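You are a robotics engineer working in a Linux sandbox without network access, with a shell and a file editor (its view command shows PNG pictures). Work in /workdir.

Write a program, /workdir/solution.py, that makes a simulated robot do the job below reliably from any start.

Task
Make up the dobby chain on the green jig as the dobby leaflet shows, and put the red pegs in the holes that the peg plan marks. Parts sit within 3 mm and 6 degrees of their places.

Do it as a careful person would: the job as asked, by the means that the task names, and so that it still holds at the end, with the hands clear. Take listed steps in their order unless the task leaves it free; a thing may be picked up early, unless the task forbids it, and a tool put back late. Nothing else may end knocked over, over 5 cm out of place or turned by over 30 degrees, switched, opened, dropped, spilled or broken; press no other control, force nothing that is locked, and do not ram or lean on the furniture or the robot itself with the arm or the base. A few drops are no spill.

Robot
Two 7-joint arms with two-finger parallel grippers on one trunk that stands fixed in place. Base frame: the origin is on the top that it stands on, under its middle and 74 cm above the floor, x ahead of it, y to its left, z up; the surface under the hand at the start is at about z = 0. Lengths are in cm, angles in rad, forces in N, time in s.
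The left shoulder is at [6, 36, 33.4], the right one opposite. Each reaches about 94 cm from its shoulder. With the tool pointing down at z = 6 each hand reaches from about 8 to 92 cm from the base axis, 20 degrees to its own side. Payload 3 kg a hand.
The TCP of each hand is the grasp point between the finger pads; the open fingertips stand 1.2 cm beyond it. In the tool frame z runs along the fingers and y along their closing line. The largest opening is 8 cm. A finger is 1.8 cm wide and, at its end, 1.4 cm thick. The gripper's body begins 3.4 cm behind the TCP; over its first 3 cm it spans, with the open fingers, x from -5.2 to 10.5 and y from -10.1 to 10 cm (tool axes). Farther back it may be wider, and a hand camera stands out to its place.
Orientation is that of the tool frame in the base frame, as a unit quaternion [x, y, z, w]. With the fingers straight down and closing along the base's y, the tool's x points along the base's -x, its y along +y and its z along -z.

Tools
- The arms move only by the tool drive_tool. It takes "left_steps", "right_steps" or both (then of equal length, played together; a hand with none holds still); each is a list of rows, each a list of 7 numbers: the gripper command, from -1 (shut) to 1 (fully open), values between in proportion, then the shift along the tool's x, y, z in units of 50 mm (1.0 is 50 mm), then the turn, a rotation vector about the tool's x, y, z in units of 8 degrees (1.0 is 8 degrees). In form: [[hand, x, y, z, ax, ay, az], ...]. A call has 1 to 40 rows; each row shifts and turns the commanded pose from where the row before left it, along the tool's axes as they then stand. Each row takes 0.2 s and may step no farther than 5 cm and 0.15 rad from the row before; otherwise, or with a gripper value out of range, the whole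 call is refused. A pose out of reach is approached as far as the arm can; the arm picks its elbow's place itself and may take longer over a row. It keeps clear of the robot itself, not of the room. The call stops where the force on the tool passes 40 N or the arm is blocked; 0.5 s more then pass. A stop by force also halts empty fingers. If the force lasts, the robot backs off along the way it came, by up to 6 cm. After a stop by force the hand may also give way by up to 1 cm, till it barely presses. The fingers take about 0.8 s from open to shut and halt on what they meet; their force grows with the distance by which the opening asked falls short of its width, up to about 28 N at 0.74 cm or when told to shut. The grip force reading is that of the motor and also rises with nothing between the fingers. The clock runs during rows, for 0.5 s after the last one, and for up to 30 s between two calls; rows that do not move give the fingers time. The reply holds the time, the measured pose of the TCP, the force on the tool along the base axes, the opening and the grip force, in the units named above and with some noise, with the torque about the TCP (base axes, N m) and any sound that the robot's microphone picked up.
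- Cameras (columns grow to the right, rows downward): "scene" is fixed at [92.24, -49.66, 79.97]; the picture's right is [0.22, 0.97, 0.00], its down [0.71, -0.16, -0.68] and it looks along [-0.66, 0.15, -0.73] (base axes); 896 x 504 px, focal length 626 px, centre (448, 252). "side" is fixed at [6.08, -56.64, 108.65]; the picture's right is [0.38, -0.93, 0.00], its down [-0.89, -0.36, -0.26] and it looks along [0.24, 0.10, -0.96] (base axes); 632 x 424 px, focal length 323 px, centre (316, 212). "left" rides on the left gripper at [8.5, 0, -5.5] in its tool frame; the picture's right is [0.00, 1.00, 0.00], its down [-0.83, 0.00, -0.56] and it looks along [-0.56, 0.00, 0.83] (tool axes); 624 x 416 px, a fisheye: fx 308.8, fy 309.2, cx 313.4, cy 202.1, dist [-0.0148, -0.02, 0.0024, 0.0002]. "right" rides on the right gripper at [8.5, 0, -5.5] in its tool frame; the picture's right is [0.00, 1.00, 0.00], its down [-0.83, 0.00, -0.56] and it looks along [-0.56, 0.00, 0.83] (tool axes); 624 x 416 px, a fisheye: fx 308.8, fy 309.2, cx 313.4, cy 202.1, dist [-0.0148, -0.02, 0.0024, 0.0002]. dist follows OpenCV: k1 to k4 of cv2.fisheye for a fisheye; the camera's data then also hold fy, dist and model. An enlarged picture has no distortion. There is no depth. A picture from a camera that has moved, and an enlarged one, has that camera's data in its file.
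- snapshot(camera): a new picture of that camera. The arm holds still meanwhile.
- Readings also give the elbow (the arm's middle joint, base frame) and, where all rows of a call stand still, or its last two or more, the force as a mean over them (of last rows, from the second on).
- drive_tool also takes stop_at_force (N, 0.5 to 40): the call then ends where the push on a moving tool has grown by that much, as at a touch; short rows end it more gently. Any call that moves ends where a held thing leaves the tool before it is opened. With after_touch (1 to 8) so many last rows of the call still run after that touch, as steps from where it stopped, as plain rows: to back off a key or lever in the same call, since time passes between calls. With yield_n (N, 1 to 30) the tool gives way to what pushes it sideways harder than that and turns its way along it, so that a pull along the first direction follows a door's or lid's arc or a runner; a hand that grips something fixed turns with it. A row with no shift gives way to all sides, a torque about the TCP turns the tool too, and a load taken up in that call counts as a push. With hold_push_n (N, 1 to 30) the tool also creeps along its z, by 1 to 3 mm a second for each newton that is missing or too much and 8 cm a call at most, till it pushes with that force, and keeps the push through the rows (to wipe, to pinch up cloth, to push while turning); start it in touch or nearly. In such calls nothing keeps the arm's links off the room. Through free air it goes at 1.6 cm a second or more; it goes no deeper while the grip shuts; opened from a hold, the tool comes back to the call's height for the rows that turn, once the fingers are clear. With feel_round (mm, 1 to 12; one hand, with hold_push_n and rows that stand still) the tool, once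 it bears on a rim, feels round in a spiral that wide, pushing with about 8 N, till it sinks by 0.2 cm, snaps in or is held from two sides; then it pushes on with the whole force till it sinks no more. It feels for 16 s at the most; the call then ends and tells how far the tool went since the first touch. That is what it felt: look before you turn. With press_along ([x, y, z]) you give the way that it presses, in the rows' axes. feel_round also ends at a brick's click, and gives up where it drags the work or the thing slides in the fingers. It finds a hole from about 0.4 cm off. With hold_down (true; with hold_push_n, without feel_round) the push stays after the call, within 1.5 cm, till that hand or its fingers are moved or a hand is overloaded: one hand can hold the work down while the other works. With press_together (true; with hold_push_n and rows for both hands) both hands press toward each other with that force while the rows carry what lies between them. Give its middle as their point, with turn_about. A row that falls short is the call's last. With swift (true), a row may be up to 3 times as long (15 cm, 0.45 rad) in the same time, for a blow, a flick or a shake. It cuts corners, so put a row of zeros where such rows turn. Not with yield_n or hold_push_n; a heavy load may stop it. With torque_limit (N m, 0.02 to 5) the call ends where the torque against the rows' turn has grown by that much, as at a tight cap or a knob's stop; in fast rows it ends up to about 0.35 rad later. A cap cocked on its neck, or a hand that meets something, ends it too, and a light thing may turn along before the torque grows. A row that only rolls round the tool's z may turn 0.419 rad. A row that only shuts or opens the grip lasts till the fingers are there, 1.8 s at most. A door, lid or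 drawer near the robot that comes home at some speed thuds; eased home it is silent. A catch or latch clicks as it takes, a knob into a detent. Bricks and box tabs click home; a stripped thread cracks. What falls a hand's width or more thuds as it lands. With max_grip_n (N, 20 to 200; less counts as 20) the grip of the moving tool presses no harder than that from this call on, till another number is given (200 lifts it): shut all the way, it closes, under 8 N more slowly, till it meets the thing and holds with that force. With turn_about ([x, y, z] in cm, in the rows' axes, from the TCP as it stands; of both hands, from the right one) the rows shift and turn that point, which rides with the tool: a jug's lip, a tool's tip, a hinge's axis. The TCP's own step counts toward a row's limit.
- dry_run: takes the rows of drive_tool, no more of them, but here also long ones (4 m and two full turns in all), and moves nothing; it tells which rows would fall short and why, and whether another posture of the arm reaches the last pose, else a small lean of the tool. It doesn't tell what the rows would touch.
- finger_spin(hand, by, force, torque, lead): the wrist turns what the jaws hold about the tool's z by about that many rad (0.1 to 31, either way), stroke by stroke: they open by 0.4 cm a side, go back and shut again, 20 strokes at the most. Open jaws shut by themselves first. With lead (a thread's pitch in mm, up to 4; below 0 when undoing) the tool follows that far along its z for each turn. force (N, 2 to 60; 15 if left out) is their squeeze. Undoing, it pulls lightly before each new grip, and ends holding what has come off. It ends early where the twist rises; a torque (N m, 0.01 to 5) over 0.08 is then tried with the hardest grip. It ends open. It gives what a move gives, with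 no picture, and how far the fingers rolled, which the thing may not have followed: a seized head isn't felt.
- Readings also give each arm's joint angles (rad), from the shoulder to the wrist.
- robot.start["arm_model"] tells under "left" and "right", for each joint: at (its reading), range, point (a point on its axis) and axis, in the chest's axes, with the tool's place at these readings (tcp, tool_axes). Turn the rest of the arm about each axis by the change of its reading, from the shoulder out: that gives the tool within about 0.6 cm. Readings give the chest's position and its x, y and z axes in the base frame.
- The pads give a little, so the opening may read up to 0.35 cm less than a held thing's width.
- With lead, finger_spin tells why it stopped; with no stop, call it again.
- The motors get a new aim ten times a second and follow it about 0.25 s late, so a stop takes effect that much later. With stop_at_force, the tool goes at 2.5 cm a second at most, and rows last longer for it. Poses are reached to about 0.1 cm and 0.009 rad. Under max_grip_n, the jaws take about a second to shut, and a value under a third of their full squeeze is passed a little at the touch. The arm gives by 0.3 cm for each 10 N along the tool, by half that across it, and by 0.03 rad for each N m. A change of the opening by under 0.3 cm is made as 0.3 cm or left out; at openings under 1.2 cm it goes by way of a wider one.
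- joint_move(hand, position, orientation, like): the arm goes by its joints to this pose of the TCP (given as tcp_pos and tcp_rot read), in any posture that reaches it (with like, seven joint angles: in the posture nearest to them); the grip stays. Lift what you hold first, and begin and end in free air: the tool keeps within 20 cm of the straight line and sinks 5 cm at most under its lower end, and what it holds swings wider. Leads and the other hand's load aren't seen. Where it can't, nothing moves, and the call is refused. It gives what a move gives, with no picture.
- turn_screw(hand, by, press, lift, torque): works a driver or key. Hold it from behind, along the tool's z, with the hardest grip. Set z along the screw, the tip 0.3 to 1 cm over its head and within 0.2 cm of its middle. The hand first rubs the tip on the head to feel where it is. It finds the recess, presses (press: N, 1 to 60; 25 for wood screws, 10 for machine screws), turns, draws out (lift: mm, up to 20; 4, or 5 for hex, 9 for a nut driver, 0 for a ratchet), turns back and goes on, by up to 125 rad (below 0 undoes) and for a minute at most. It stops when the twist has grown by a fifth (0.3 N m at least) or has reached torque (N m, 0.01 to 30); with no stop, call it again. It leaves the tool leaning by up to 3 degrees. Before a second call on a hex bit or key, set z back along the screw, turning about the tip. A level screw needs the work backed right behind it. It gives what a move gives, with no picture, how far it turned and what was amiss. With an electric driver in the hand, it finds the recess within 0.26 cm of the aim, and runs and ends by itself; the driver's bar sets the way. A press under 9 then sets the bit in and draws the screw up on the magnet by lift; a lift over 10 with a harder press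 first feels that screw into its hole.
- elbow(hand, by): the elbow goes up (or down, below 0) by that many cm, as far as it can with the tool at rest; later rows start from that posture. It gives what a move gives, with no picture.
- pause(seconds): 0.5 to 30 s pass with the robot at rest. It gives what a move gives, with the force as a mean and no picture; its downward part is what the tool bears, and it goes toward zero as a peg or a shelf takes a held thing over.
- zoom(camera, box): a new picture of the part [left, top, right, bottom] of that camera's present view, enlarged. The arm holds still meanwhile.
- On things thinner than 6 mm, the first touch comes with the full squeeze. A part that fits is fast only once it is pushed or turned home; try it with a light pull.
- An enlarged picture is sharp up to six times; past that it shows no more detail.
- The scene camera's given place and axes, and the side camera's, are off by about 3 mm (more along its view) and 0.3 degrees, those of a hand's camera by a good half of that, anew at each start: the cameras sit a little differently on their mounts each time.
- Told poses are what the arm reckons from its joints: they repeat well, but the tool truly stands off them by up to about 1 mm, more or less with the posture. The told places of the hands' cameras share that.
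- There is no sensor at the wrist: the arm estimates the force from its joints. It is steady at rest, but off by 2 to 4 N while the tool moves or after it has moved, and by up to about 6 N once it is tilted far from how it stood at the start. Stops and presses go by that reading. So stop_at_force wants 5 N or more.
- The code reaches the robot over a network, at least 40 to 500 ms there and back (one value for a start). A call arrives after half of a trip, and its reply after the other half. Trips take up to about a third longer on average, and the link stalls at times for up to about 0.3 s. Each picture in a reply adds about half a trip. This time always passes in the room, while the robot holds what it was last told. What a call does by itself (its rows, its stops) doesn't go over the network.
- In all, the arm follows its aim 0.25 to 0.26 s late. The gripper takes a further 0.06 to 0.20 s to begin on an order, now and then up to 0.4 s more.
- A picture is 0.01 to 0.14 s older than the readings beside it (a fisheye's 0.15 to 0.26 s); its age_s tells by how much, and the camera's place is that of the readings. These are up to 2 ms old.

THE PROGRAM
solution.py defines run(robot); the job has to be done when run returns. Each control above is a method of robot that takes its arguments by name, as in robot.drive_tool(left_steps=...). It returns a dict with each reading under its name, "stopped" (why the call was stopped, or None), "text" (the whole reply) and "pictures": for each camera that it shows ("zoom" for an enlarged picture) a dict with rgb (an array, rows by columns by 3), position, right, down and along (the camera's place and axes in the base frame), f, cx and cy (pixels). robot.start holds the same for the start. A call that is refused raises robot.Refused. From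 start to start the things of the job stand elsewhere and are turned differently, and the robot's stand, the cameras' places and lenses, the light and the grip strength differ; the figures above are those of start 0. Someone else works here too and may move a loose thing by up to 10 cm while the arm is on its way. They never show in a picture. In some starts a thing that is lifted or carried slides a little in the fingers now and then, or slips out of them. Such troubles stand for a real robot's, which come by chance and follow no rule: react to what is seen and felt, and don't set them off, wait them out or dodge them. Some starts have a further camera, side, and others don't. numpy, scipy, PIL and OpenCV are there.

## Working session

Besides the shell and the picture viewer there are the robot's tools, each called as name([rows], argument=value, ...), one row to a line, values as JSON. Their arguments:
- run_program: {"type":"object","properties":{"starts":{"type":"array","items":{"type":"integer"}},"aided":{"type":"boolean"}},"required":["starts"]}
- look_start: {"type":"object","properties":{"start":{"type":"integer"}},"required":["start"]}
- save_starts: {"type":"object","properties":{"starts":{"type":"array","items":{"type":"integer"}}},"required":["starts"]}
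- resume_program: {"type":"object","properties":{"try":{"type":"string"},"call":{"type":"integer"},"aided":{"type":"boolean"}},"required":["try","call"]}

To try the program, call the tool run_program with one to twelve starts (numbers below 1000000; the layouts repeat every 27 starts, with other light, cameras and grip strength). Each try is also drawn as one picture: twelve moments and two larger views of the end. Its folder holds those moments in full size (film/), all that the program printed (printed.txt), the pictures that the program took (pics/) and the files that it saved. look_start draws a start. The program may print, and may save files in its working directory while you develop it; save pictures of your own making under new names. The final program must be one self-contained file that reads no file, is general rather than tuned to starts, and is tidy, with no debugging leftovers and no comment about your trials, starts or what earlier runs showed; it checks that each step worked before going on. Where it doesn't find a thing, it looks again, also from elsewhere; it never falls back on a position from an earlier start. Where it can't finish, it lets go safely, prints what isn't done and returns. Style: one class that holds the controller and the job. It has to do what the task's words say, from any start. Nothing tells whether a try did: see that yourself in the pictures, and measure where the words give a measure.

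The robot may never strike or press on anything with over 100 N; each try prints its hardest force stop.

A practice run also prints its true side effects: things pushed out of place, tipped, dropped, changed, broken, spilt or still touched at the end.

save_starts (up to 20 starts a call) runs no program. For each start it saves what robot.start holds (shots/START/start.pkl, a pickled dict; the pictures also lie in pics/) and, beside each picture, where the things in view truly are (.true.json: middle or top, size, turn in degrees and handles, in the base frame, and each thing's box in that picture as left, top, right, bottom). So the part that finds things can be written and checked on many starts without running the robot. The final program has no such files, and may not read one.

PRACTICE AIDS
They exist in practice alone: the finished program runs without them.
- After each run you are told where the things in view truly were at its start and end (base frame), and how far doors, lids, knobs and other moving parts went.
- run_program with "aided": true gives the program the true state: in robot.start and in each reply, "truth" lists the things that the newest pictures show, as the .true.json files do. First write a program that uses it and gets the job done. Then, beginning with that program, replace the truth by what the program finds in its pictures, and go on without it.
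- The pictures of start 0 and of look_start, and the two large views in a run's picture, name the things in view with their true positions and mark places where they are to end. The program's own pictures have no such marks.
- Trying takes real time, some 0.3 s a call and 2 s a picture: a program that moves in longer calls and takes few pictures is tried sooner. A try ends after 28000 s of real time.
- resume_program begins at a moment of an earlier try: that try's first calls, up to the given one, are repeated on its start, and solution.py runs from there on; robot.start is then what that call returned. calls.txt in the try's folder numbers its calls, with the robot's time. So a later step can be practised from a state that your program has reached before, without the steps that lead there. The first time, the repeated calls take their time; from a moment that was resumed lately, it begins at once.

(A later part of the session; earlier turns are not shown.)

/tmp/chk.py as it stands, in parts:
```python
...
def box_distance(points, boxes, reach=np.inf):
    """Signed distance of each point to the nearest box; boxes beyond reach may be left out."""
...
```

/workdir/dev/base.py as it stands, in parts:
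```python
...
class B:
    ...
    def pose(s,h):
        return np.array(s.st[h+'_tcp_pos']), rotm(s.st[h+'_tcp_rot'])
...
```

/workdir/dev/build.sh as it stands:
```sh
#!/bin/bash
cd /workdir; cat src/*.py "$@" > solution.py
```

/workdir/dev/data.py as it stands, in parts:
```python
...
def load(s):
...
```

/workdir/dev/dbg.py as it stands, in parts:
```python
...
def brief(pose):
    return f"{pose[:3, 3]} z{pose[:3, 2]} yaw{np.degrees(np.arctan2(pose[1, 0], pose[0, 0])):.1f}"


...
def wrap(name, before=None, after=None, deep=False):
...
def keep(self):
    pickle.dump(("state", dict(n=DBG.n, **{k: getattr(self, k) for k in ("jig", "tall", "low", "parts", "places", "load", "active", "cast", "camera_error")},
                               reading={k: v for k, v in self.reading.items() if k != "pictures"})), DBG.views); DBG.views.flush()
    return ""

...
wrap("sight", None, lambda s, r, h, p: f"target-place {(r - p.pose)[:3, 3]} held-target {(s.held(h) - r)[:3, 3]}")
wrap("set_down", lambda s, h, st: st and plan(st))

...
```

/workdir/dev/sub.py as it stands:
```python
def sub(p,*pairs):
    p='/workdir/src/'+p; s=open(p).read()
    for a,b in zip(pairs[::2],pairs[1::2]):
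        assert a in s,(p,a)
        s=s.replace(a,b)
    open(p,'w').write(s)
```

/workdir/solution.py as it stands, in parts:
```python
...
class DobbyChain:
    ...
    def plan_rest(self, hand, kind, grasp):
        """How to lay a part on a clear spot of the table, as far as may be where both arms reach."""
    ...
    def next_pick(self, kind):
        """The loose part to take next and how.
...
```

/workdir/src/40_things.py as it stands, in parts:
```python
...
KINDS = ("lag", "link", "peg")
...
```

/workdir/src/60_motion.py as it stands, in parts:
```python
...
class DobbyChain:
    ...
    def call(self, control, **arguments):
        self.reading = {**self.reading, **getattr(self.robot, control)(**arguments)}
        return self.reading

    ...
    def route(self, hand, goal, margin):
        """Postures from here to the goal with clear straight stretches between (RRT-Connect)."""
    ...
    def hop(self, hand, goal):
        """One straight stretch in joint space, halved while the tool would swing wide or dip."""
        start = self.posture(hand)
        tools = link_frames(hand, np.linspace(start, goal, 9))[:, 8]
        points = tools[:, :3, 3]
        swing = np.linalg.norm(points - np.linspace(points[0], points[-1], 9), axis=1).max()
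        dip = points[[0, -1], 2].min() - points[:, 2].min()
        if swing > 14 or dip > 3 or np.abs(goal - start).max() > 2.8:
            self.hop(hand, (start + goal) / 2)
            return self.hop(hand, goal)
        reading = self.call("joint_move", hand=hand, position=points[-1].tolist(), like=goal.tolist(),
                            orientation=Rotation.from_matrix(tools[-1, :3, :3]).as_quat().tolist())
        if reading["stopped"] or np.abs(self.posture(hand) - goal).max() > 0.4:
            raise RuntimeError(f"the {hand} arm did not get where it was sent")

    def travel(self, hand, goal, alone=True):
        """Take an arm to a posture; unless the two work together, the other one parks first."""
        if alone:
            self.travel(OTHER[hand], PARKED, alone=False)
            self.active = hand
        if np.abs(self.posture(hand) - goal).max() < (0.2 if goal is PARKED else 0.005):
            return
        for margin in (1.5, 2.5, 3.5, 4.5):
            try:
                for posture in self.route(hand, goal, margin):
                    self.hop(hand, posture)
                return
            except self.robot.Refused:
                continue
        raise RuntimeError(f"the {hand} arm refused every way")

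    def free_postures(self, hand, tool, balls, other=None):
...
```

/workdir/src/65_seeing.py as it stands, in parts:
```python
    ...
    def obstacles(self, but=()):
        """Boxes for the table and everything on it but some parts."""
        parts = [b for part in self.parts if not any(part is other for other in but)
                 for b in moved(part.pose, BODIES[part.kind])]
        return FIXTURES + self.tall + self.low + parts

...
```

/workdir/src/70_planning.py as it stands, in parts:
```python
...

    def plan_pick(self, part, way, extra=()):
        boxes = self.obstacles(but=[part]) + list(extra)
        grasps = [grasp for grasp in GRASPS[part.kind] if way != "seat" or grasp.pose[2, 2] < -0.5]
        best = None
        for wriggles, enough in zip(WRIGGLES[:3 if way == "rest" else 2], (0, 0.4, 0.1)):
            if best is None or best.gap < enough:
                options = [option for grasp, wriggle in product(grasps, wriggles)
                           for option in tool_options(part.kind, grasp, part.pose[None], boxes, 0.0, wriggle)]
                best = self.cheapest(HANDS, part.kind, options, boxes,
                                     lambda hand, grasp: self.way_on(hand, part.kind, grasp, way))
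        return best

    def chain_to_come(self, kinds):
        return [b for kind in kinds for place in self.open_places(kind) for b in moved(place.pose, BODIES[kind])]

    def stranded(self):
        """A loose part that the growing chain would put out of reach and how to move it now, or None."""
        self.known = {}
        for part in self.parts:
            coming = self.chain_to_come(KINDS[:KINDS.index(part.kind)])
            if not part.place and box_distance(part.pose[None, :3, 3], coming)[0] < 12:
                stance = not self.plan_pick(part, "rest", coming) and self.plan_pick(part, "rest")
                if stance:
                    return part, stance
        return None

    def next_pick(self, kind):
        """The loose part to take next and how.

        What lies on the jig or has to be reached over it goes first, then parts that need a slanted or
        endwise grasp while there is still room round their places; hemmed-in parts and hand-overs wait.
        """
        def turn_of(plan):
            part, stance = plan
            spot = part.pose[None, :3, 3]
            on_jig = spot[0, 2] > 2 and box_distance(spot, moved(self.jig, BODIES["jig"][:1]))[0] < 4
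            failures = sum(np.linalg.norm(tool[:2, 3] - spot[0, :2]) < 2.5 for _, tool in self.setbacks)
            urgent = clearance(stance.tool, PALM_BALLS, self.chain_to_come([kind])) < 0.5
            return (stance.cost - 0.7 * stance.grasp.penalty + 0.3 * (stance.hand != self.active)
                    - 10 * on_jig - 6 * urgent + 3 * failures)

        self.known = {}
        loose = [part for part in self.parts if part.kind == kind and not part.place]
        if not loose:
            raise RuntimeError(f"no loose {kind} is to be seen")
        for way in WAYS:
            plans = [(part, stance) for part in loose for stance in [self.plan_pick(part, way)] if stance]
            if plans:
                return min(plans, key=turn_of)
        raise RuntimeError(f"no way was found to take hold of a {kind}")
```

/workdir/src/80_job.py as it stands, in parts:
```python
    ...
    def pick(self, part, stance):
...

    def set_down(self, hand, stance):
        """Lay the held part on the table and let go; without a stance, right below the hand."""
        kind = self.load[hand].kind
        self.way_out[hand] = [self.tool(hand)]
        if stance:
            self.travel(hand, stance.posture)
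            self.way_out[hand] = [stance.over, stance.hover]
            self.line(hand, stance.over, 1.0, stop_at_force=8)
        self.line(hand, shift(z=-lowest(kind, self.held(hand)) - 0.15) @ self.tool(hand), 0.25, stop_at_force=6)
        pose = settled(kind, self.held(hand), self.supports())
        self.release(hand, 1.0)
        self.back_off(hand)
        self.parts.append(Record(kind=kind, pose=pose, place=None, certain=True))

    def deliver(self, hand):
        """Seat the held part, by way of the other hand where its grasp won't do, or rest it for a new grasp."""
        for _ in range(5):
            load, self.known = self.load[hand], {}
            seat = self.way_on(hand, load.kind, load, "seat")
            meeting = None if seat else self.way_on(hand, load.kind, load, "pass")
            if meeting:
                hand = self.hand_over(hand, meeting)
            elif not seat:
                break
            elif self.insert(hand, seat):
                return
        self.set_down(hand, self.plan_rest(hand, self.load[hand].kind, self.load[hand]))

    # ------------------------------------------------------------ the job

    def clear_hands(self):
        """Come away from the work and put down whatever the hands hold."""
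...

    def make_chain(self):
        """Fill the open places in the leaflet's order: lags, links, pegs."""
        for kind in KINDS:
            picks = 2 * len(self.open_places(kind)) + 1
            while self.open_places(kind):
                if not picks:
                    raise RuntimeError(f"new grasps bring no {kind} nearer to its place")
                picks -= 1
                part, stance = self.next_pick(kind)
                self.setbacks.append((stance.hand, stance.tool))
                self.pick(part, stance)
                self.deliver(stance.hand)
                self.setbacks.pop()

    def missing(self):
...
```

```bash
cd /workdir && cat > /tmp/e.py <<'E'
exec(open('dev/sub.py').read())
s=open('src/70_planning.py').read()
a=s.index('    def stranded'); b=s.index('    def next_pick')
s=s[:a]+'''    def stranded(self):
        """A loose part that the growing chain would put out of reach and how to move it now, or None."""
        self.known = {}
        loose = [part for part in self.parts if not part.place]
        for part in loose:
            earlier = KINDS[:KINDS.index(part.kind)]
            if box_distance(part.pose[None, :3, 3], self.chain_to_come(earlier))[0] > 12:
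                continue
            soon = self.obstacles(but=[part] + [other for other in loose if other.kind in earlier])
            late = self.obstacles(but=loose) + self.chain_to_come([*earlier, part.kind])
            if not (self.plan_pick(part, "seat", soon + self.chain_to_come(earlier))
                    or self.plan_pick(part, "rest", late)):
                stance = self.plan_pick(part, "rest", self.obstacles(but=[part]))
                if stance:
                    return part, stance
        return None

'''+s[b:]
open('src/70_planning.py','w').write(s)
sub('70_planning.py','''    def plan_pick(self, part, way, extra=()):
        boxes = self.obstacles(but=[part]) + list(extra)
''','''    def plan_pick(self, part, way, boxes):
''','''            plans = [(part, stance) for part in loose for stance in [self.plan_pick(part, way)] if stance]
''','''            plans = [(part, self.plan_pick(part, way, self.obstacles(but=[part]))) for part in loose]
            plans = [plan for plan in plans if plan[1]]
''')
sub('80_job.py','''        """Fill the open places in the leaflet's order: lags, links, pegs."""
''','''        """Fill the open places in the leaflet's order: lags, links, pegs."""
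        for _ in range(3):
            plan = self.stranded()
            if not plan:
                break
            self.pick(*plan)
            self.clear_hands()
''')
E
python3 /tmp/e.py; export OMP_NUM_THREADS=1; (python3 dev/p2.py 0 13 15 17 > /tmp/a.txt 2>&1 &  python3 dev/p2.py 11 6 21 16 > /tmp/b.txt 2>&1; wait); cat /tmp/a.txt /tmp/b.txt
```

```text
0:
  EARLY peg [ 18.56 -32.53   0.6 ] left 0.7/110 gap0.80 col0.45 -> [36.86  3.03  0.6 ] up0.0 t5
  link [ 20.27 -42.84   1.1 ] up1.0 r4.0/0>rest[29.57 -0.98  1.1 ] tilt7 gap0.89/1.00 price12.3 strain2.2 t1
  peg [36.86  3.03  0.6 ] up0.0 r1.2/44 tilt46 gap0.84/0.93 price6.8 strain0.1 t3 
  total 27
13:
  link [ 14.88 -26.13   1.1 ] up1.0 l4.0/44 tilt46 gap1.00/0.88 price14.9 strain0.4 t0
  link [ 46.68 -21.29   1.1 ] up-1.0 r1.15/180>l1.15/0 tilt0 gap0.83/0.55 price5.8 strain0.1 t2
  link [ 36.08 -22.23   1.34] up0.0 l4.0/70>rest[40.81 26.92  0.59] tilt24 gap0.47/0.86 price15.0 strain0.3 t2
  link [40.81 26.92  0.59] up0.0 r4.0/90>l1.15/44 tilt0 gap0.78/0.90 price10.1 strain0.1 t6 
  total 28
15:
  link [31.15 -7.12  1.26] up-1.0 l1.15/180>r1.15/0 tilt6 gap0.84/0.55 price5.8 strain0.1 t3
  link [ 35.32 -33.     0.59] up0.0 l0.85/90>rest[41.49 27.56  0.59] tilt0 gap0.83/0.86 price8.8 strain0.1 t3
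  link [41.49 27.56  0.59] up0.0 l4.0/105>r1.15/0 tilt15 gap0.86/0.94 price4.2 strain0.9 t4 
  total 25
17:
  link [ 38.45 -42.13   0.59] up0.0 r4.0/105>l1.15/44 tilt15 gap0.58/0.96 price9.9 strain1.4 t5 
  total 24
11:
  lag [ 34.17 -18.22   0.9 ] up1.0 r2.6/15 tilt15 gap1.00/0.27 price6.2 strain0.3 t0
  link [ 23.83 -57.3    1.1 ] up1.0 r1.15/30 tilt31 gap0.60/1.00 price6.2 strain0.3 t1
  link [ 20.01 -56.16   1.1 ] up-1.0 r4.0/160>l1.15/0 tilt20 gap0.56/0.94 price6.6 strain1.7 t2
  link [ 45.07 -52.71   0.59] up0.0 r4.0/90>rest[32.9  -7.07  0.59] tilt0 gap0.86/0.86 price3.9 strain0.0 t2
  link [32.9  -7.07  0.59] up0.0 l4.0/105>r1.15/0 tilt15 gap0.86/0.94 price6.1 strain0.3 t10
  peg [ 15.08 -49.74   1.8 ] up1.0 r1.2/30 tilt30 gap1.00/0.81 price5.8 strain2.1 t3
  peg [ 18.79 -32.     0.6 ] up0.0 l0.7/105>r1.2/0 tilt15 gap0.72/0.83 price18.6 strain0.4 t3 
  total 41
6:
  link [39.35 -7.82  0.59] up0.0 r0.85/90>rest[24.89 26.86  0.59] tilt7 gap0.15/0.86 price11.6 strain0.1 t2
  link [24.89 26.86  0.59] up0.0 r4.0/90>l1.15/44 tilt0 gap0.86/0.90 price9.7 strain0.2 t5 
  total 25
21:
  link [ 9.2  -7.83  1.1 ] up1.0 l4.0/15 tilt15 gap0.91/0.88 price6.1 strain0.2 t1
  link [44.39 -7.12  1.1 ] up-1.0 l4.0/180>r1.15/0 tilt0 gap0.85/0.94 price2.2 strain0.0 t1
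  link [28.37 -8.9   1.1 ] up-1.0 l4.0/180>r1.15/0 tilt0 gap0.38/0.94 price3.7 strain0.1 t1
  peg [46.63  0.89  0.6 ] up0.0 l1.2/70>r1.2/20 tilt20 gap0.84/1.00 price6.9 strain0.1 t1 
  total 27
16:
  link [ 27.26 -72.01   1.1 ] up1.0 r4.0/0 tilt0 gap0.71/0.88 price7.3 strain0.1 t1
  peg [ 19.2  -41.03   1.8 ] up1.0 r1.2/49 tilt49 gap0.72/1.00 price8.0 strain1.3 t2 
  total 19
```

```bash
cd /workdir && cat > /tmp/e.py <<'E'
exec(open('dev/sub.py').read())
sub('60_motion.py',
'''        """One straight stretch in joint space, halved while the tool would swing wide or dip."""''',
'''        """One straight stretch in joint space, halved while the tool would swing wide or dip.

        Tells whether the arm ended in the posture that was asked.
        """''',
'''            self.hop(hand, (start + goal) / 2)
            return self.hop(hand, goal)
        reading = self.call("joint_move", hand=hand, position=points[-1].tolist(), like=goal.tolist(),
                            orientation=Rotation.from_matrix(tools[-1, :3, :3]).as_quat().tolist())
        if reading["stopped"] or np.abs(self.posture(hand) - goal).max() > 0.4:
            raise RuntimeError(f"the {hand} arm did not get where it was sent")
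''','''            return self.hop(hand, (start + goal) / 2) and self.hop(hand, goal)
        try:
            reading = self.call("joint_move", hand=hand, position=points[-1].tolist(), like=goal.tolist(),
                                orientation=Rotation.from_matrix(tools[-1, :3, :3]).as_quat().tolist())
        except self.robot.Refused:
            return False
        if reading["stopped"]:
            raise RuntimeError(f"the {hand} arm was stopped on its way")
        return np.abs(self.posture(hand) - goal).max() < 0.4
''','''            try:
                for posture in self.route(hand, goal, margin):
                    self.hop(hand, posture)
                return
            except self.robot.Refused:
                continue
        raise RuntimeError(f"the {hand} arm refused every way")''','''            if all(self.hop(hand, posture) for posture in self.route(hand, goal, margin)):
                return
        raise RuntimeError(f"the {hand} arm did not get where it was sent")''')
sub('80_job.py','''            self.pick(*plan)
            self.clear_hands()
''','''            self.move(*plan, self.rest)
''','''                part, stance = self.next_pick(kind)
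                self.setbacks.append((stance.hand, stance.tool))
                self.pick(part, stance)
                self.deliver(stance.hand)
                self.setbacks.pop()
''','''                self.move(*self.next_pick(kind), self.deliver)
''','''    def make_chain(self):''','''    def move(self, part, stance, finish):
        """Pick a part and finish with it; a grasp that comes to grief is shunned from then on."""
        self.setbacks.append((stance.hand, stance.tool))
        self.pick(part, stance)
        finish(stance.hand)
        self.setbacks.pop()

    def make_chain(self):''',
'''        self.set_down(hand, self.plan_rest(hand, self.load[hand].kind, self.load[hand]))

    # ---''','''        self.rest(hand)

    # ---''',
'''                self.set_down(hand, self.plan_rest(hand, self.load[hand].kind, self.load[hand]))
''','''                self.rest(hand)
''','''    def set_down(self, hand, stance):
        """Lay the held part on the table and let go; without a stance, right below the hand."""
        kind = self.load[hand].kind
''','''    def rest(self, hand):
        """Lay the held part on a clear spot of the table, or failing that right below the hand."""
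        kind = self.load[hand].kind
        stance = self.plan_rest(hand, kind, self.load[hand])
''')
s=open('dev/dbg.py').read()
s=s.replace('''wrap("set_down", lambda s, h, st: st and plan(st))''','''wrap("rest", lambda s, h: h + keep(s), lambda s, r, h: brief(s.parts[-1].pose))
wrap("stranded", lambda s: keep(s), lambda s, r: r and brief(r[0].pose) + " " + plan(r[1]))''')
open('dev/dbg.py','w').write(s)
E
python3 /tmp/e.py; dev/build.sh dev/dbg.py; python3 -c "import ast;ast.parse(open('solution.py').read())"
```

```text
(no output)
```

run_program(starts=[0,2,3,5,7,8,9,10,12,14,1,4], aided=true)

```text
start 0: the program ran to its end; ended at 3066 s after 1695 calls; force stops 0; side effects: none; picture: runs/019_start0/film.png
truly, at the start (base frame, cm): dobby lag middle [30.5, -15.0, 0.9], turned 3.0 degrees; dobby lag middle [29.1, -8.2, 0.9], turned 3.0 degrees; dobby lag middle [37.7, -3.0, 0.9], turned 0.0 degrees; dobby lag middle [19.4, 4.1, 0.9], turned 10.0 degrees; brass link middle [19.9, -67.0, 1.1], turned -160.0 degrees; brass link middle [20.1, -42.8, 1.1], turned -33.0 degrees; brass link middle [46.6, -66.7, 1.1], turned 80.0 degrees; brass link middle [17.7, -51.8, 1.1], turned 53.0 degrees; brass link middle [14.9, -64.7, 1.1], turned -19.0 degrees; brass link middle [28.3, -77.2, 1.1], turned 118.0 degrees; dobby peg middle [26.5, -48.4, 1.8], turned -122.0 degrees; dobby peg middle [18.4, -32.4, 0.6], turned 94.0 degrees; dobby peg middle [43.8, -45.4, 1.8], turned 15.0 degrees; dobby peg middle [48.0, -42.0, 1.8], turned 132.0 degrees; dobby peg middle [48.1, -76.0, 1.8], turned -118.0 degrees; dobby peg middle [26.9, -82.0, 1.8], turned 27.0 degrees
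truly, at the end (base frame, cm): dobby lag middle [35.7, -33.0, 2.7], turned -90.0 degrees; dobby lag middle [31.3, -33.0, 2.7], turned -90.0 degrees; dobby lag middle [40.1, -33.0, 2.7], turned -90.0 degrees; dobby lag middle [26.9, -33.0, 2.7], turned 90.0 degrees; brass link middle [38.0, -42.7, 3.4], turned -90.0 degrees; brass link middle [29.1, -42.6, 3.4], turned -90.0 degrees; brass link middle [33.5, -42.6, 3.4], turned 90.0 degrees; brass link middle [29.0, -23.4, 3.4], turned 90.0 degrees; brass link middle [37.9, -23.4, 3.4], turned 91.0 degrees; brass link middle [33.5, -23.4, 3.4], turned 89.0 degrees; dobby peg middle [40.2, -34.4, 4.0], turned -62.0 degrees; dobby peg middle [40.1, -26.0, 4.0], turned 90.0 degrees; dobby peg middle [35.8, -31.6, 4.0], turned 45.0 degrees; dobby peg middle [31.2, -31.6, 4.0], turned 74.0 degrees; dobby peg middle [26.9, -37.1, 4.0], turned -160.0 degrees; dobby peg middle [26.9, -25.9, 4.0], turned 79.0 degrees
Setback: a link slipped out of the right hand.
Setback: a link slipped out of the left hand.
Setback: the left arm was stopped on its way.
Setback: the right arm did not get where it was sent.
Setback: the right arm did not get where it was sent.
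Setback: the right arm did not get where it was sent.
Setback: the right arm did not get where it was sent.
Setback: the right arm did not get where it was sent.
Setback: the right arm did not get where it was sent.
Setback: the right arm was stopped on its way.
Setback: the right arm did not get where it was sent.
Setback: a lag is not to be seen in its slot.
The chain is made up and pegged.
calls 1695 time 3066.0 cpu 547 stops [(225, 'stopped in row 3 (right hand): the held thing left'), (569, 'stopped (left hand): the held thing left the tool;'), (1302, 'stopped (right hand): the held thing left the tool')] feels 2

start 2: the program ran to its end; ended at 1180 s after 812 calls; force stops 0; side effects: none; picture: runs/019_start2/film.png
truly, at the start (base frame, cm): dobby lag middle [34.3, 24.9, 0.9], turned 0.0 degrees; dobby lag middle [33.3, 29.9, 0.9], turned 0.0 degrees; dobby lag middle [35.8, 34.6, 0.9], turned -2.0 degrees; dobby lag middle [22.6, 43.3, 0.9], turned -171.0 degrees; brass link middle [36.8, -42.0, 1.1], turned 138.0 degrees; brass link middle [49.7, -19.1, 1.1], turned 1.0 degrees; brass link middle [31.1, -34.7, 1.1], turned 148.0 degrees; brass link middle [6.7, -13.2, 1.1], turned -36.0 degrees; brass link middle [26.0, -39.8, 1.1], turned -21.0 degrees; brass link middle [43.5, -7.4, 1.1], turned 65.0 degrees; dobby peg middle [12.1, -23.0, 1.8], turned 84.0 degrees; dobby peg middle [9.8, 2.4, 1.8], turned 73.0 degrees; dobby peg middle [21.4, 13.1, 1.8], turned -164.0 degrees; dobby peg middle [25.2, -34.2, 1.8], turned 26.0 degrees; dobby peg middle [20.5, -8.6, 1.8], turned 140.0 degrees; dobby peg middle [48.6, 1.0, 1.8], turned -43.0 degrees
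truly, at the end (base frame, cm): dobby lag middle [35.7, 7.0, 2.7], turned -90.0 degrees; dobby lag middle [40.1, 7.0, 2.7], turned 90.0 degrees; dobby lag middle [31.3, 7.0, 2.7], turned -90.0 degrees; dobby lag middle [26.9, 7.0, 2.7], turned 90.0 degrees; brass link middle [37.9, -2.6, 3.4], turned 90.0 degrees; brass link middle [29.0, 16.6, 3.4], turned 90.0 degrees; brass link middle [33.5, 16.6, 3.4], turned 90.0 degrees; brass link middle [37.9, 16.6, 3.4], turned 90.0 degrees; brass link middle [29.0, -2.6, 3.4], turned 90.0 degrees; brass link middle [33.5, -2.5, 3.4], turned 90.0 degrees; dobby peg middle [40.0, 5.7, 4.0], turned 143.0 degrees; dobby peg middle [31.3, 11.2, 4.0], turned 43.0 degrees; dobby peg middle [26.8, 11.2, 4.0], turned -179.0 degrees; dobby peg middle [35.8, 0.1, 4.0], turned 86.0 degrees; dobby peg middle [31.2, 8.4, 4.0], turned 155.0 degrees; dobby peg middle [26.8, 2.8, 4.0], turned -73.0 degrees
Setback: the left arm did not get where it was sent.
The chain is made up and pegged.
calls 812 time 1180.0 cpu 147 stops [] feels 1

start 3: the program ran to its end; ended at 814 s after 515 calls; force stops 0; side effects: dobby link is still touched; picture: runs/019_start3/film.png
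truly, at the start (base frame, cm): dobby lag middle [27.5, 29.4, 0.9], turned 167.0 degrees; dobby lag middle [31.2, 36.4, 0.9], turned 1.0 degrees; dobby lag middle [32.5, 41.4, 0.9], turned -3.0 degrees; dobby lag middle [26.3, 48.4, 0.9], turned 0.0 degrees; brass link middle [24.0, -34.8, 1.1], turned -106.0 degrees; brass link middle [13.0, -13.3, 1.1], turned 16.0 degrees; brass link middle [30.7, -31.8, 1.1], turned -173.0 degrees; brass link middle [40.1, 0.5, 1.1], turned -83.0 degrees; brass link middle [42.6, -31.3, 1.1], turned 48.0 degrees; brass link middle [45.1, 4.3, 1.1], turned 176.0 degrees; dobby peg middle [34.2, -15.6, 0.6], turned -78.0 degrees; dobby peg middle [43.2, 20.7, 1.8], turned -147.0 degrees; dobby peg middle [32.6, -3.9, 1.8], turned 19.0 degrees; dobby peg middle [10.3, -20.4, 1.8], turned -2.0 degrees; dobby peg middle [40.9, 15.1, 0.6], turned 85.0 degrees; dobby peg middle [16.3, 11.1, 1.8], turned -14.0 degrees
truly, at the end (base frame, cm): dobby lag middle [26.3, 12.0, 2.7], turned 90.0 degrees; dobby lag middle [30.7, 12.0, 2.7], turned -90.0 degrees; dobby lag middle [35.1, 12.0, 2.7], turned -90.0 degrees; dobby lag middle [21.9, 12.0, 2.7], turned -90.0 degrees; brass link middle [32.4, -10.5, 13.3], turned -18.0 degrees; brass link middle [13.0, -13.3, 1.1], turned 16.0 degrees; brass link middle [30.7, -31.8, 1.1], turned -173.0 degrees; brass link middle [33.0, 2.4, 3.4], turned -90.0 degrees; brass link middle [24.1, 21.7, 3.4], turned 89.0 degrees; brass link middle [32.9, 21.6, 3.4], turned -92.0 degrees; dobby peg middle [34.2, -15.6, 0.6], turned -78.0 degrees; dobby peg middle [43.2, 20.7, 1.8], turned -147.0 degrees; dobby peg middle [32.6, -3.9, 1.8], turned 19.0 degrees; dobby peg middle [10.3, -20.4, 1.8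], turned -2.0 degrees; dobby peg middle [40.9, 15.1, 0.6], turned 85.0 degrees; dobby peg middle [16.3, 11.1, 1.8], turned -14.0 degrees
Setback: a lag does not sit in its place.
Setback: no clear way for the left arm.
Setback: the right arm did not get where it was sent.
Setback: the right arm did not get where it was sent.
Setback: the right arm did not get where it was sent.
Setback: the right arm did not get where it was sent.
Setback: the right arm did not get where it was sent.
Setback: the right arm did not get where it was sent.
Setback: the right arm did not get where it was sent.
The arms could not be parked: the right arm did not get where it was sent.
Not done, still to be placed: 3 link(s), 10 peg(s)
calls 515 time 812.9 cpu 122 stops [] feels 4

start 5: the program ran to its end; ended at 1559 s after 983 calls; force stops 0; side effects: none; picture: runs/019_start5/film.png
truly, at the start (base frame, cm): dobby lag middle [36.4, 27.6, 0.9], turned -16.0 degrees; dobby lag middle [29.8, 36.6, 0.9], turned -8.0 degrees; dobby lag middle [33.0, 42.5, 0.9], turned 1.0 degrees; dobby lag middle [24.8, 47.8, 0.9], turned -5.0 degrees; brass link middle [9.7, 1.2, 1.1], turned 0.0 degrees; brass link middle [25.6, -31.8, 1.1], turned -87.0 degrees; brass link middle [44.3, 8.0, 1.1], turned -158.0 degrees; brass link middle [48.5, -10.0, 1.1], turned 150.0 degrees; brass link middle [46.5, -2.3, 1.1], turned 129.0 degrees; brass link middle [18.4, -2.4, 1.1], turned 144.0 degrees; dobby peg middle [39.6, -1.3, 1.8], turned 40.0 degrees; dobby peg middle [5.9, -6.2, 1.8], turned 88.0 degrees; dobby peg middle [26.4, -1.4, 1.8], turned 159.0 degrees; dobby peg middle [5.1, -12.1, 1.8], turned -94.0 degrees; dobby peg middle [15.1, 4.7, 1.8], turned 104.0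 degrees; dobby peg middle [12.4, -18.7, 1.8], turned -6.0 degrees
truly, at the end (base frame, cm): dobby lag middle [40.1, 12.0, 2.7], turned 90.0 degrees; dobby lag middle [26.9, 12.1, 2.7], turned -90.0 degrees; dobby lag middle [35.7, 12.0, 2.7], turned -90.0 degrees; dobby lag middle [31.3, 12.0, 2.7], turned -90.0 degrees; brass link middle [29.1, 21.6, 3.4], turned 90.0 degrees; brass link middle [37.8, 2.4, 3.4], turned 90.0 degrees; brass link middle [37.8, 21.6, 3.4], turned -91.0 degrees; brass link middle [33.4, 2.4, 3.4], turned -91.0 degrees; brass link middle [29.1, 2.4, 3.4], turned 89.0 degrees; brass link middle [33.3, 21.7, 4.7], turned -91.0 degrees; dobby peg middle [35.6, 5.0, 4.0], turned 10.0 degrees; dobby peg middle [40.0, 10.6, 4.0], turned -152.0 degrees; dobby peg middle [26.8, 16.3, 4.0], turned 143.0 degrees; dobby peg middle [40.0, 19.0, 4.0], turned -78.0 degrees; dobby peg middle [26.8, 19.0, 4.0], turned 104.0 degrees; dobby peg middle [31.3, 16.3, 4.0], turned 8.0 degrees
Setback: the left hand was stopped on its way.
The chain is made up and pegged.
calls 983 time 1558.7 cpu 167 stops [] feels 4

start 7: the program ran to its end; ended at 1296 s after 828 calls; force stops 0; side effects: none; picture: runs/019_start7/film.png
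truly, at the start (base frame, cm): dobby lag middle [33.9, 25.0, 0.9], turned -1.0 degrees; dobby lag middle [38.6, 31.4, 0.9], turned 5.0 degrees; dobby lag middle [33.5, 37.2, 0.9], turned 0.0 degrees; dobby lag middle [26.1, 43.3, 0.9], turned 9.0 degrees; brass link middle [16.0, 0.3, 1.1], turned 127.0 degrees; brass link middle [47.8, -9.5, 1.1], turned 16.0 degrees; brass link middle [37.8, -39.4, 1.1], turned -92.0 degrees; brass link middle [52.9, -34.2, 1.1], turned -7.0 degrees; brass link middle [41.5, -7.4, 1.1], turned 145.0 degrees; brass link middle [29.2, -37.0, 1.1], turned 128.0 degrees; dobby peg middle [13.3, -8.7, 1.8], turned 55.0 degrees; dobby peg middle [49.6, -22.1, 1.8], turned -96.0 degrees; dobby peg middle [43.7, 8.5, 1.8], turned -40.0 degrees; dobby peg middle [30.9, -8.1, 1.8], turned 153.0 degrees; dobby peg middle [12.7, -25.3, 0.6], turned -33.0 degrees; dobby peg middle [18.8, -20.8, 1.8], turned -24.0 degrees
truly, at the end (base frame, cm): dobby lag middle [31.3, 7.0, 2.7], turned 90.0 degrees; dobby lag middle [40.1, 7.0, 2.7], turned -90.0 degrees; dobby lag middle [35.7, 7.0, 2.7], turned -90.0 degrees; dobby lag middle [26.9, 7.0, 2.7], turned -90.0 degrees; brass link middle [37.9, 16.7, 3.4], turned -90.0 degrees; brass link middle [29.0, -2.6, 3.4], turned 90.0 degrees; brass link middle [33.4, -2.5, 3.4], turned -89.0 degrees; brass link middle [29.2, 16.9, 4.7], turned -90.0 degrees; brass link middle [37.9, -2.5, 3.4], turned 89.0 degrees; brass link middle [33.5, 16.6, 3.4], turned 92.0 degrees; dobby peg middle [35.6, 5.7, 4.0], turned 100.0 degrees; dobby peg middle [31.2, 11.2, 4.0], turned -51.0 degrees; dobby peg middle [31.2, 8.4, 4.0], turned -70.0 degrees; dobby peg middle [26.8, 2.8, 4.0], turned 151.0 degrees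; dobby peg middle [40.0, 5.6, 4.0], turned -163.0 degrees; dobby peg middle [35.6, 8.5, 4.0], turned 6.0 degrees
The chain is made up and pegged.
calls 828 time 1295.5 cpu 122 stops [] feels 6

start 8: the program ran to its end; ended at 2273 s after 1379 calls; force stops 0; side effects: none; picture: runs/019_start8/film.png
truly, at the start (base frame, cm): dobby lag middle [35.8, 25.1, 0.9], turned 1.0 degrees; dobby lag middle [35.3, 32.1, 0.9], turned 1.0 degrees; dobby lag middle [36.2, 36.9, 0.9], turned -1.0 degrees; dobby lag middle [36.9, 45.7, 0.9], turned 5.0 degrees; brass link middle [40.1, -36.7, 1.1], turned -55.0 degrees; brass link middle [16.7, 6.0, 1.1], turned -168.0 degrees; brass link middle [43.0, -21.6, 1.1], turned 85.0 degrees; brass link middle [13.0, -10.4, 1.1], turned 24.0 degrees; brass link middle [12.0, -23.4, 1.1], turned -166.0 degrees; brass link middle [33.5, -37.3, 1.1], turned 98.0 degrees; dobby peg middle [18.8, 14.8, 0.6], turned -92.0 degrees; dobby peg middle [17.0, -18.4, 1.8], turned 57.0 degrees; dobby peg middle [45.0, -1.1, 0.6], turned 83.0 degrees; dobby peg middle [46.1, 7.2, 1.8], turned 137.0 degrees; dobby peg middle [50.0, 1.7, 1.8], turned 5.0 degrees; dobby peg middle [14.9, -28.5, 1.8], turned -140.0 degrees
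truly, at the end (base frame, cm): dobby lag middle [35.7, 7.0, 2.7], turned -90.0 degrees; dobby lag middle [40.1, 7.0, 2.7], turned -90.0 degrees; dobby lag middle [31.3, 7.0, 2.7], turned -90.0 degrees; dobby lag middle [26.9, 7.0, 2.7], turned -90.0 degrees; brass link middle [29.2, 16.5, 4.7], turned 89.0 degrees; brass link middle [33.5, -2.6, 3.4], turned 91.0 degrees; brass link middle [29.1, -2.5, 3.4], turned 90.0 degrees; brass link middle [33.4, 16.6, 3.4], turned 91.0 degrees; brass link middle [37.9, -2.6, 3.4], turned -89.0 degrees; brass link middle [37.9, 16.6, 3.4], turned 91.0 degrees; dobby peg middle [26.9, 14.0, 4.0], turned 148.0 degrees; dobby peg middle [40.0, 5.7, 4.0], turned 87.0 degrees; dobby peg middle [35.7, 8.4, 4.0], turned 105.0 degrees; dobby peg middle [26.9, 2.9, 4.0], turned 107.0 degrees; dobby peg middle [31.3, 8.4, 4.0], turned -25.0 degrees; dobby peg middle [35.7, 0.0, 4.0], turned 134.0 degrees
Setback: a link is no longer where it was seen.
Setback: a link is no longer where it was seen.
Setback: the left arm was stopped on its way.
Setback: a lag is not to be seen in its slot.
Setback: no clear way for the left arm.
Setback: a lag is not to be seen in its slot.
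The chain is made up and pegged.
calls 1379 time 2273.0 cpu 343 stops [(660, 'stopped (left hand): the held thing left the tool;')] feels 6

start 9: the program ran to its end; ended at 3732 s after 1993 calls; force stops 0; side effects: none; picture: runs/019_start9/film.png
truly, at the start (base frame, cm): dobby lag middle [22.8, -16.3, 0.9], turned 20.0 degrees; dobby lag middle [37.6, -7.2, 0.9], turned 0.0 degrees; dobby lag middle [33.5, -2.8, 0.9], turned 0.0 degrees; dobby lag middle [31.6, 5.4, 0.9], turned 2.0 degrees; brass link middle [46.1, -40.4, 1.1], turned -19.0 degrees; brass link middle [49.8, -68.8, 1.1], turned -9.0 degrees; brass link middle [31.8, -75.3, 1.1], turned 7.0 degrees; brass link middle [33.5, -49.4, 1.1], turned 54.0 degrees; brass link middle [23.7, -59.6, 1.1], turned 88.0 degrees; brass link middle [44.7, -46.7, 1.1], turned 127.0 degrees; dobby peg middle [13.6, -53.4, 1.8], turned 3.0 degrees; dobby peg middle [13.9, -49.1, 1.8], turned -36.0 degrees; dobby peg middle [35.4, -79.9, 1.8], turned -42.0 degrees; dobby peg middle [28.5, -46.2, 1.8], turned -23.0 degrees; dobby peg middle [49.8, -43.8, 1.8], turned 6.0 degrees; dobby peg middle [25.9, -76.1, 1.8], turned 128.0 degrees
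truly, at the end (base frame, cm): dobby lag middle [35.7, -33.0, 2.7], turned 90.0 degrees; dobby lag middle [40.1, -33.0, 2.7], turned -90.0 degrees; dobby lag middle [31.3, -33.0, 2.7], turned -90.0 degrees; dobby lag middle [26.9, -33.0, 2.7], turned -90.0 degrees; brass link middle [29.0, -42.6, 3.4], turned 92.0 degrees; brass link middle [37.9, -23.5, 3.4], turned 91.0 degrees; brass link middle [37.9, -42.6, 3.4], turned 91.0 degrees; brass link middle [29.0, -23.4, 3.4], turned 91.0 degrees; brass link middle [33.5, -42.6, 4.7], turned 89.0 degrees; brass link middle [33.4, -23.4, 3.4], turned 89.0 degrees; dobby peg middle [40.2, -34.4, 4.0], turned 64.0 degrees; dobby peg middle [31.2, -28.8, 4.0], turned 69.0 degrees; dobby peg middle [35.7, -31.7, 4.0], turned 62.0 degrees; dobby peg middle [35.7, -40.0, 4.0], turned 113.0 degrees; dobby peg middle [26.8, -37.3, 4.0], turned -39.0 degrees; dobby peg middle [26.8, -26.0, 4.0], turned -158.0 degrees
Setback: the right hand closed on 3.2 cm instead of a link.
Setback: a link slipped out of the right hand.
Setback: the right hand closed on 0.0 cm instead of a link.
Setback: a link is no longer where it was seen.
Setback: the right hand was stopped on its way.
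Setback: the right hand was stopped on its way.
Setback: the right hand closed on 0.0 cm instead of a link.
Setback: the right arm did not get where it was sent.
Setback: the right arm did not get where it was sent.
Setback: the right arm was stopped on its way.
Setback: the right arm did not get where it was sent.
Setback: the right arm was stopped on its way.
Setback: the right arm did not get where it was sent.
Setback: the right arm did not get where it was sent.
Setback: the right arm did not get where it was sent.
Setback: the right arm did not get where it was sent.
Setback: the right arm did not get where it was sent.
Setback: the right arm did not get where it was sent.
Setback: the right arm did not get where it was sent.
Setback: the right arm did not get where it was sent.
Setback: the right arm did not get where it was sent.
Not done, still to be placed: 1 peg(s)
calls 1993 time 3731.6 cpu 753 stops [(369, 'stopped in row 3 (right hand): the held thing left'), (953, 'stopped (right hand): the held thing left the tool'), (1128, 'stopped (right hand): the held thing left the tool')] feels 3

start 10: the program ran to its end; ended at 1310 s after 813 calls; force stops 0; side effects: none; picture: runs/019_start10/film.png
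truly, at the start (base frame, cm): dobby lag middle [37.9, 26.4, 0.9], turned 4.0 degrees; dobby lag middle [33.5, 31.6, 0.9], turned 0.0 degrees; dobby lag middle [30.8, 38.4, 0.9], turned -1.0 degrees; dobby lag middle [36.5, 43.3, 0.9], turned 0.0 degrees; brass link middle [46.5, -3.6, 1.1], turned 110.0 degrees; brass link middle [4.7, -19.3, 1.1], turned 157.0 degrees; brass link middle [31.2, -33.8, 1.1], turned -81.0 degrees; brass link middle [52.8, -36.6, 1.1], turned -160.0 degrees; brass link middle [20.5, -0.1, 1.1], turned 136.0 degrees; brass link middle [51.4, -22.7, 1.1], turned -155.0 degrees; dobby peg middle [8.9, -7.5, 1.8], turned 55.0 degrees; dobby peg middle [38.1, -34.5, 1.8], turned -139.0 degrees; dobby peg middle [48.3, 12.3, 1.8], turned 8.0 degrees; dobby peg middle [39.4, -43.2, 1.8], turned -67.0 degrees; dobby peg middle [13.7, 0.7, 1.8], turned -22.0 degrees; dobby peg middle [13.7, 13.0, 1.8], turned -13.0 degrees
truly, at the end (base frame, cm): dobby lag middle [40.1, 7.0, 2.7], turned -90.0 degrees; dobby lag middle [26.9, 7.0, 2.7], turned -90.0 degrees; dobby lag middle [35.7, 7.0, 2.7], turned -90.0 degrees; dobby lag middle [31.3, 7.0, 2.7], turned -90.0 degrees; brass link middle [29.2, -2.6, 3.4], turned 89.0 degrees; brass link middle [33.5, -2.7, 3.4], turned -90.0 degrees; brass link middle [37.8, -2.6, 3.4], turned -90.0 degrees; brass link middle [33.5, 16.5, 3.4], turned -90.0 degrees; brass link middle [37.9, 16.6, 3.4], turned -89.0 degrees; brass link middle [29.2, 16.6, 3.4], turned 88.0 degrees; dobby peg middle [40.0, 14.0, 4.0], turned 130.0 degrees; dobby peg middle [31.3, 8.3, 4.0], turned -79.0 degrees; dobby peg middle [35.6, 5.5, 4.0], turned 38.0 degrees; dobby peg middle [40.0, 5.6, 4.0], turned -22.0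 degrees; dobby peg middle [27.0, 11.2, 4.0], turned -112.0 degrees; dobby peg middle [26.9, 2.8, 4.0], turned -28.0 degrees
Setback: no loose link is to be seen.
The chain is made up and pegged.
calls 813 time 1309.7 cpu 150 stops [] feels 5

start 12: the program ran to its end; ended at 1434 s after 941 calls; force stops 0; side effects: none; picture: runs/019_start12/film.png
truly, at the start (base frame, cm): dobby lag middle [32.3, 20.9, 0.9], turned -3.0 degrees; dobby lag middle [33.5, 26.6, 0.9], turned 2.0 degrees; dobby lag middle [34.0, 32.2, 0.9], turned 5.0 degrees; dobby lag middle [35.2, 39.5, 0.9], turned -3.0 degrees; brass link middle [5.0, -23.0, 1.1], turned -73.0 degrees; brass link middle [49.9, -33.9, 1.1], turned 8.0 degrees; brass link middle [16.8, -29.3, 1.1], turned -90.0 degrees; brass link middle [32.6, -42.0, 1.1], turned 163.0 degrees; brass link middle [8.2, -11.1, 1.1], turned 163.0 degrees; brass link middle [10.5, -23.9, 1.1], turned -139.0 degrees; dobby peg middle [48.6, -23.6, 1.8], turned 135.0 degrees; dobby peg middle [36.8, -10.9, 0.6], turned 89.0 degrees; dobby peg middle [18.2, -12.8, 1.8], turned -158.0 degrees; dobby peg middle [26.8, -12.5, 0.6], turned -2.0 degrees; dobby peg middle [44.3, -5.0, 1.8], turned 44.0 degrees; dobby peg middle [45.0, -1.4, 1.8], turned 109.0 degrees
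truly, at the end (base frame, cm): dobby lag middle [40.1, 2.0, 2.7], turned 90.0 degrees; dobby lag middle [31.3, 2.0, 2.7], turned 90.0 degrees; dobby lag middle [35.7, 2.0, 2.7], turned -90.0 degrees; dobby lag middle [26.9, 2.0, 2.7], turned -90.0 degrees; brass link middle [5.0, -23.0, 1.1], turned -73.0 degrees; brass link middle [47.1, 0.3, 0.6], turned -3.0 degrees; brass link middle [33.5, 11.6, 3.4], turned -89.0 degrees; brass link middle [37.9, -7.5, 3.4], turned -91.0 degrees; brass link middle [37.8, 11.7, 3.4], turned -90.0 degrees; brass link middle [12.5, -24.8, 1.1], turned 62.0 degrees; dobby peg middle [48.6, -23.6, 1.8], turned 135.0 degrees; dobby peg middle [36.8, -10.9, 0.6], turned 89.0 degrees; dobby peg middle [18.2, -12.8, 1.8], turned -158.0 degrees; dobby peg middle [26.8, -12.5, 0.6], turned -2.0 degrees; dobby peg middle [44.3, -5.0, 1.8], turned 44.0 degrees; dobby peg middle [45.0, -1.4, 1.8], turned 109.0 degrees
Setback: the right hand was stopped on its way.
Setback: the right arm was stopped on its way.
Setback: a link slipped out of the left hand.
Setback: the left hand closed on 0.0 cm instead of a link.
Setback: the right arm did not get where it was sent.
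Setback: the right arm did not get where it was sent.
Setback: the right arm did not get where it was sent.
Setback: the right arm did not get where it was sent.
Setback: the right arm did not get where it was sent.
Setback: the right arm did not get where it was sent.
Setback: no way was found to take hold of a link.
Not done, still to be placed: 3 link(s), 10 peg(s)
calls 941 time 1433.5 cpu 307 stops [(341, 'stopped (right hand): the held thing left the tool'), (462, 'stopped in row 3 (left hand): the held thing left ')] feels 0

start 14: the program ran to its end; ended at 44 s after 29 calls; force stops 0; side effects: none; picture: runs/019_start14/film.png
truly, at the start (base frame, cm): dobby lag middle [37.2, 14.9, 0.9], turned -4.0 degrees; dobby lag middle [22.2, 21.5, 0.9], turned -175.0 degrees; dobby lag middle [34.8, 27.6, 0.9], turned 0.0 degrees; dobby lag middle [33.9, 32.8, 0.9], turned 1.0 degrees; brass link middle [25.9, -46.8, 1.1], turned 89.0 degrees; brass link middle [20.6, -8.7, 1.1], turned 30.0 degrees; brass link middle [9.5, -21.1, 1.1], turned -169.0 degrees; brass link middle [51.9, -38.2, 1.1], turned -180.0 degrees; brass link middle [40.8, -45.4, 1.1], turned 42.0 degrees; brass link middle [46.7, -9.1, 1.1], turned -44.0 degrees; dobby peg middle [46.6, -50.3, 1.8], turned -137.0 degrees; dobby peg middle [28.7, -43.3, 1.8], turned 17.0 degrees; dobby peg middle [44.0, -2.9, 1.8], turned 160.0 degrees; dobby peg middle [50.7, -23.0, 1.8], turned -67.0 degrees; dobby peg middle [20.8, -15.0, 1.8], turned 42.0 degrees; dobby peg middle [42.1, -17.3, 1.8], turned -90.0 degrees
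truly, at the end (base frame, cm): dobby lag middle [37.2, 14.9, 0.9], turned -4.0 degrees; dobby lag middle [22.2, 21.5, 0.9], turned -175.0 degrees; dobby lag middle [34.8, 27.6, 0.9], turned 0.0 degrees; dobby lag middle [33.9, 32.8, 0.9], turned 1.0 degrees; brass link middle [25.9, -46.8, 1.1], turned 89.0 degrees; brass link middle [20.6, -8.7, 1.1], turned 30.0 degrees; brass link middle [9.5, -21.1, 1.1], turned -169.0 degrees; brass link middle [51.9, -38.2, 1.1], turned -180.0 degrees; brass link middle [40.8, -45.4, 1.1], turned 42.0 degrees; brass link middle [46.7, -9.1, 1.1], turned -44.0 degrees; dobby peg middle [46.6, -50.3, 1.8], turned -137.0 degrees; dobby peg middle [28.7, -43.3, 1.8], turned 17.0 degrees; dobby peg middle [44.0, -2.9, 1.8], turned 160.0 degrees; dobby peg middle [50.7, -23.0, 1.8], turned -67.0 degrees; dobby peg middle [20.8, -15.0, 1.8], turned 42.0 degrees; dobby peg middle [42.1, -17.3, 1.8], turned -90.0 degrees
Setback: the left arm did not get where it was sent.
Setback: the left arm did not get where it was sent.
Setback: the left arm did not get where it was sent.
Setback: the left arm did not get where it was sent.
Setback: the left arm did not get where it was sent.
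Setback: the left arm did not get where it was sent.
Not done: the chain was not begun.
calls 29 time 44.0 cpu 1 stops [] feels 0

start 1: the program ran to its end; ended at 2093 s after 1277 calls; force stops 0; side effects: none; picture: runs/019_start1/film.png
truly, at the start (base frame, cm): dobby lag middle [28.5, 24.2, 0.9], turned 10.0 degrees; dobby lag middle [32.4, 31.6, 0.9], turned 6.0 degrees; dobby lag middle [33.5, 37.2, 0.9], turned 0.0 degrees; dobby lag middle [23.6, 43.2, 0.9], turned -175.0 degrees; brass link middle [19.8, -2.4, 0.6], turned 32.0 degrees; brass link middle [27.0, -37.1, 1.1], turned -58.0 degrees; brass link middle [30.9, -32.5, 1.1], turned -94.0 degrees; brass link middle [31.5, -7.4, 0.6], turned 29.0 degrees; brass link middle [50.9, -24.3, 1.1], turned -41.0 degrees; brass link middle [51.0, -4.8, 1.1], turned 179.0 degrees; dobby peg middle [41.7, -7.8, 0.6], turned -4.0 degrees; dobby peg middle [44.3, 1.0, 1.8], turned -56.0 degrees; dobby peg middle [15.1, 6.9, 1.8], turned 131.0 degrees; dobby peg middle [8.4, -8.8, 1.8], turned 136.0 degrees; dobby peg middle [16.4, -5.6, 1.8], turned 104.0 degrees; dobby peg middle [47.1, 4.7, 1.8], turned -4.0 degrees
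truly, at the end (base frame, cm): dobby lag middle [40.1, 7.0, 2.7], turned 90.0 degrees; dobby lag middle [31.3, 7.0, 2.7], turned -90.0 degrees; dobby lag middle [35.7, 7.0, 2.7], turned -90.0 degrees; dobby lag middle [26.9, 7.0, 2.7], turned 90.0 degrees; brass link middle [29.1, 16.6, 3.4], turned 92.0 degrees; brass link middle [37.9, -2.6, 3.4], turned 89.0 degrees; brass link middle [29.1, -2.6, 3.4], turned -89.0 degrees; brass link middle [33.5, 16.6, 3.4], turned -90.0 degrees; brass link middle [33.5, -2.6, 3.4], turned -90.0 degrees; brass link middle [37.9, 16.6, 3.4], turned -90.0 degrees; dobby peg middle [35.6, -0.1, 4.0], turned 42.0 degrees; dobby peg middle [35.6, 5.6, 4.0], turned -116.0 degrees; dobby peg middle [26.9, 13.9, 4.0], turned 106.0 degrees; dobby peg middle [40.0, 5.6, 4.0], turned -164.0 degrees; dobby peg middle [26.8, 2.8, 4.0], turned 119.0 degrees; dobby peg middle [40.0, 14.0, 4.0], turned -18.0 degrees
Setback: a link slipped out of the right hand.
Setback: a link slipped out of the right hand.
Setback: no loose link is to be seen.
Setback: the right arm was stopped on its way.
Setback: no clear way for the left arm.
The chain is made up and pegged.
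calls 1277 time 2093.4 cpu 348 stops [(396, 'stopped in row 3 (right hand): the held thing left'), (502, 'stopped in row 3 (right hand): the held thing left'), (737, 'stopped (right hand): the held thing left the tool')] feels 4

start 4: the program ran to its end; ended at 2453 s after 1542 calls; force stops 0; side effects: dobby peg is still touched; picture: runs/019_start4/film.png
truly, at the start (base frame, cm): dobby lag middle [47.2, -34.9, 0.9], turned 98.0 degrees; dobby lag middle [39.8, -12.3, 0.9], turned 23.0 degrees; dobby lag middle [33.5, -2.8, 0.9], turned 0.0 degrees; dobby lag middle [10.9, -11.2, 0.9], turned 177.0 degrees; brass link middle [24.9, -76.5, 1.1], turned -173.0 degrees; brass link middle [13.8, -54.1, 1.1], turned 86.0 degrees; brass link middle [37.0, -75.6, 1.1], turned -114.0 degrees; brass link middle [18.6, -44.6, 1.1], turned -154.0 degrees; brass link middle [46.5, -74.0, 1.1], turned 137.0 degrees; brass link middle [37.1, -49.0, 1.1], turned 92.0 degrees; dobby peg middle [13.7, -66.4, 1.8], turned 50.0 degrees; dobby peg middle [25.4, -48.7, 1.8], turned -92.0 degrees; dobby peg middle [17.0, -22.9, 1.8], turned 76.0 degrees; dobby peg middle [20.5, -24.2, 1.8], turned -105.0 degrees; dobby peg middle [46.4, -62.7, 1.8], turned -48.0 degrees; dobby peg middle [30.5, -73.9, 1.8], turned -123.0 degrees
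truly, at the end (base frame, cm): dobby lag middle [31.3, -33.0, 2.7], turned 90.0 degrees; dobby lag middle [40.1, -33.0, 2.7], turned 90.0 degrees; dobby lag middle [35.7, -33.0, 2.7], turned -90.0 degrees; dobby lag middle [26.9, -33.0, 2.7], turned -90.0 degrees; brass link middle [29.1, -42.6, 3.4], turned -91.0 degrees; brass link middle [29.1, -23.4, 3.4], turned -92.0 degrees; brass link middle [33.5, -23.4, 3.4], turned -90.0 degrees; brass link middle [37.9, -42.7, 3.4], turned -90.0 degrees; brass link middle [33.5, -42.7, 3.4], turned 89.0 degrees; brass link middle [37.9, -23.6, 4.7], turned -91.0 degrees; dobby peg middle [40.0, -34.5, 4.0], turned 124.0 degrees; dobby peg middle [35.6, -34.4, 4.0], turned -2.0 degrees; dobby peg middle [40.1, -26.1, 4.0], turned 91.0 degrees; dobby peg middle [26.8, -28.7, 4.0], turned -88.0 degrees; dobby peg middle [31.2, -28.8, 4.0], turned 16.0 degrees; dobby peg middle [31.2, -31.6, 4.0], turned 132.0 degrees
Setback: the right arm did not get where it was sent.
Setback: the right hand closed on 0.0 cm instead of a link.
Setback: the right hand was stopped on its way.
Setback: the right arm did not get where it was sent.
Setback: the right hand closed on 0.0 cm instead of a link.
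Setback: a peg slipped out of the right hand.
Setback: the right arm did not get where it was sent.
Setback: the right arm did not get where it was sent.
Setback: the right arm did not get where it was sent.
Setback: no loose link is to be seen.
Setback: the right arm did not get where it was sent.
Setback: the right arm did not get where it was sent.
Setback: the right arm did not get where it was sent.
Setback: the right arm did not get where it was sent.
The arms could not be parked: the right arm did not get where it was sent.
Not done, still to be placed: 1 peg(s)
calls 1542 time 2452.6 cpu 469 stops [(1038, 'stopped in row 4 (right hand): the held thing left')] feels 7
```

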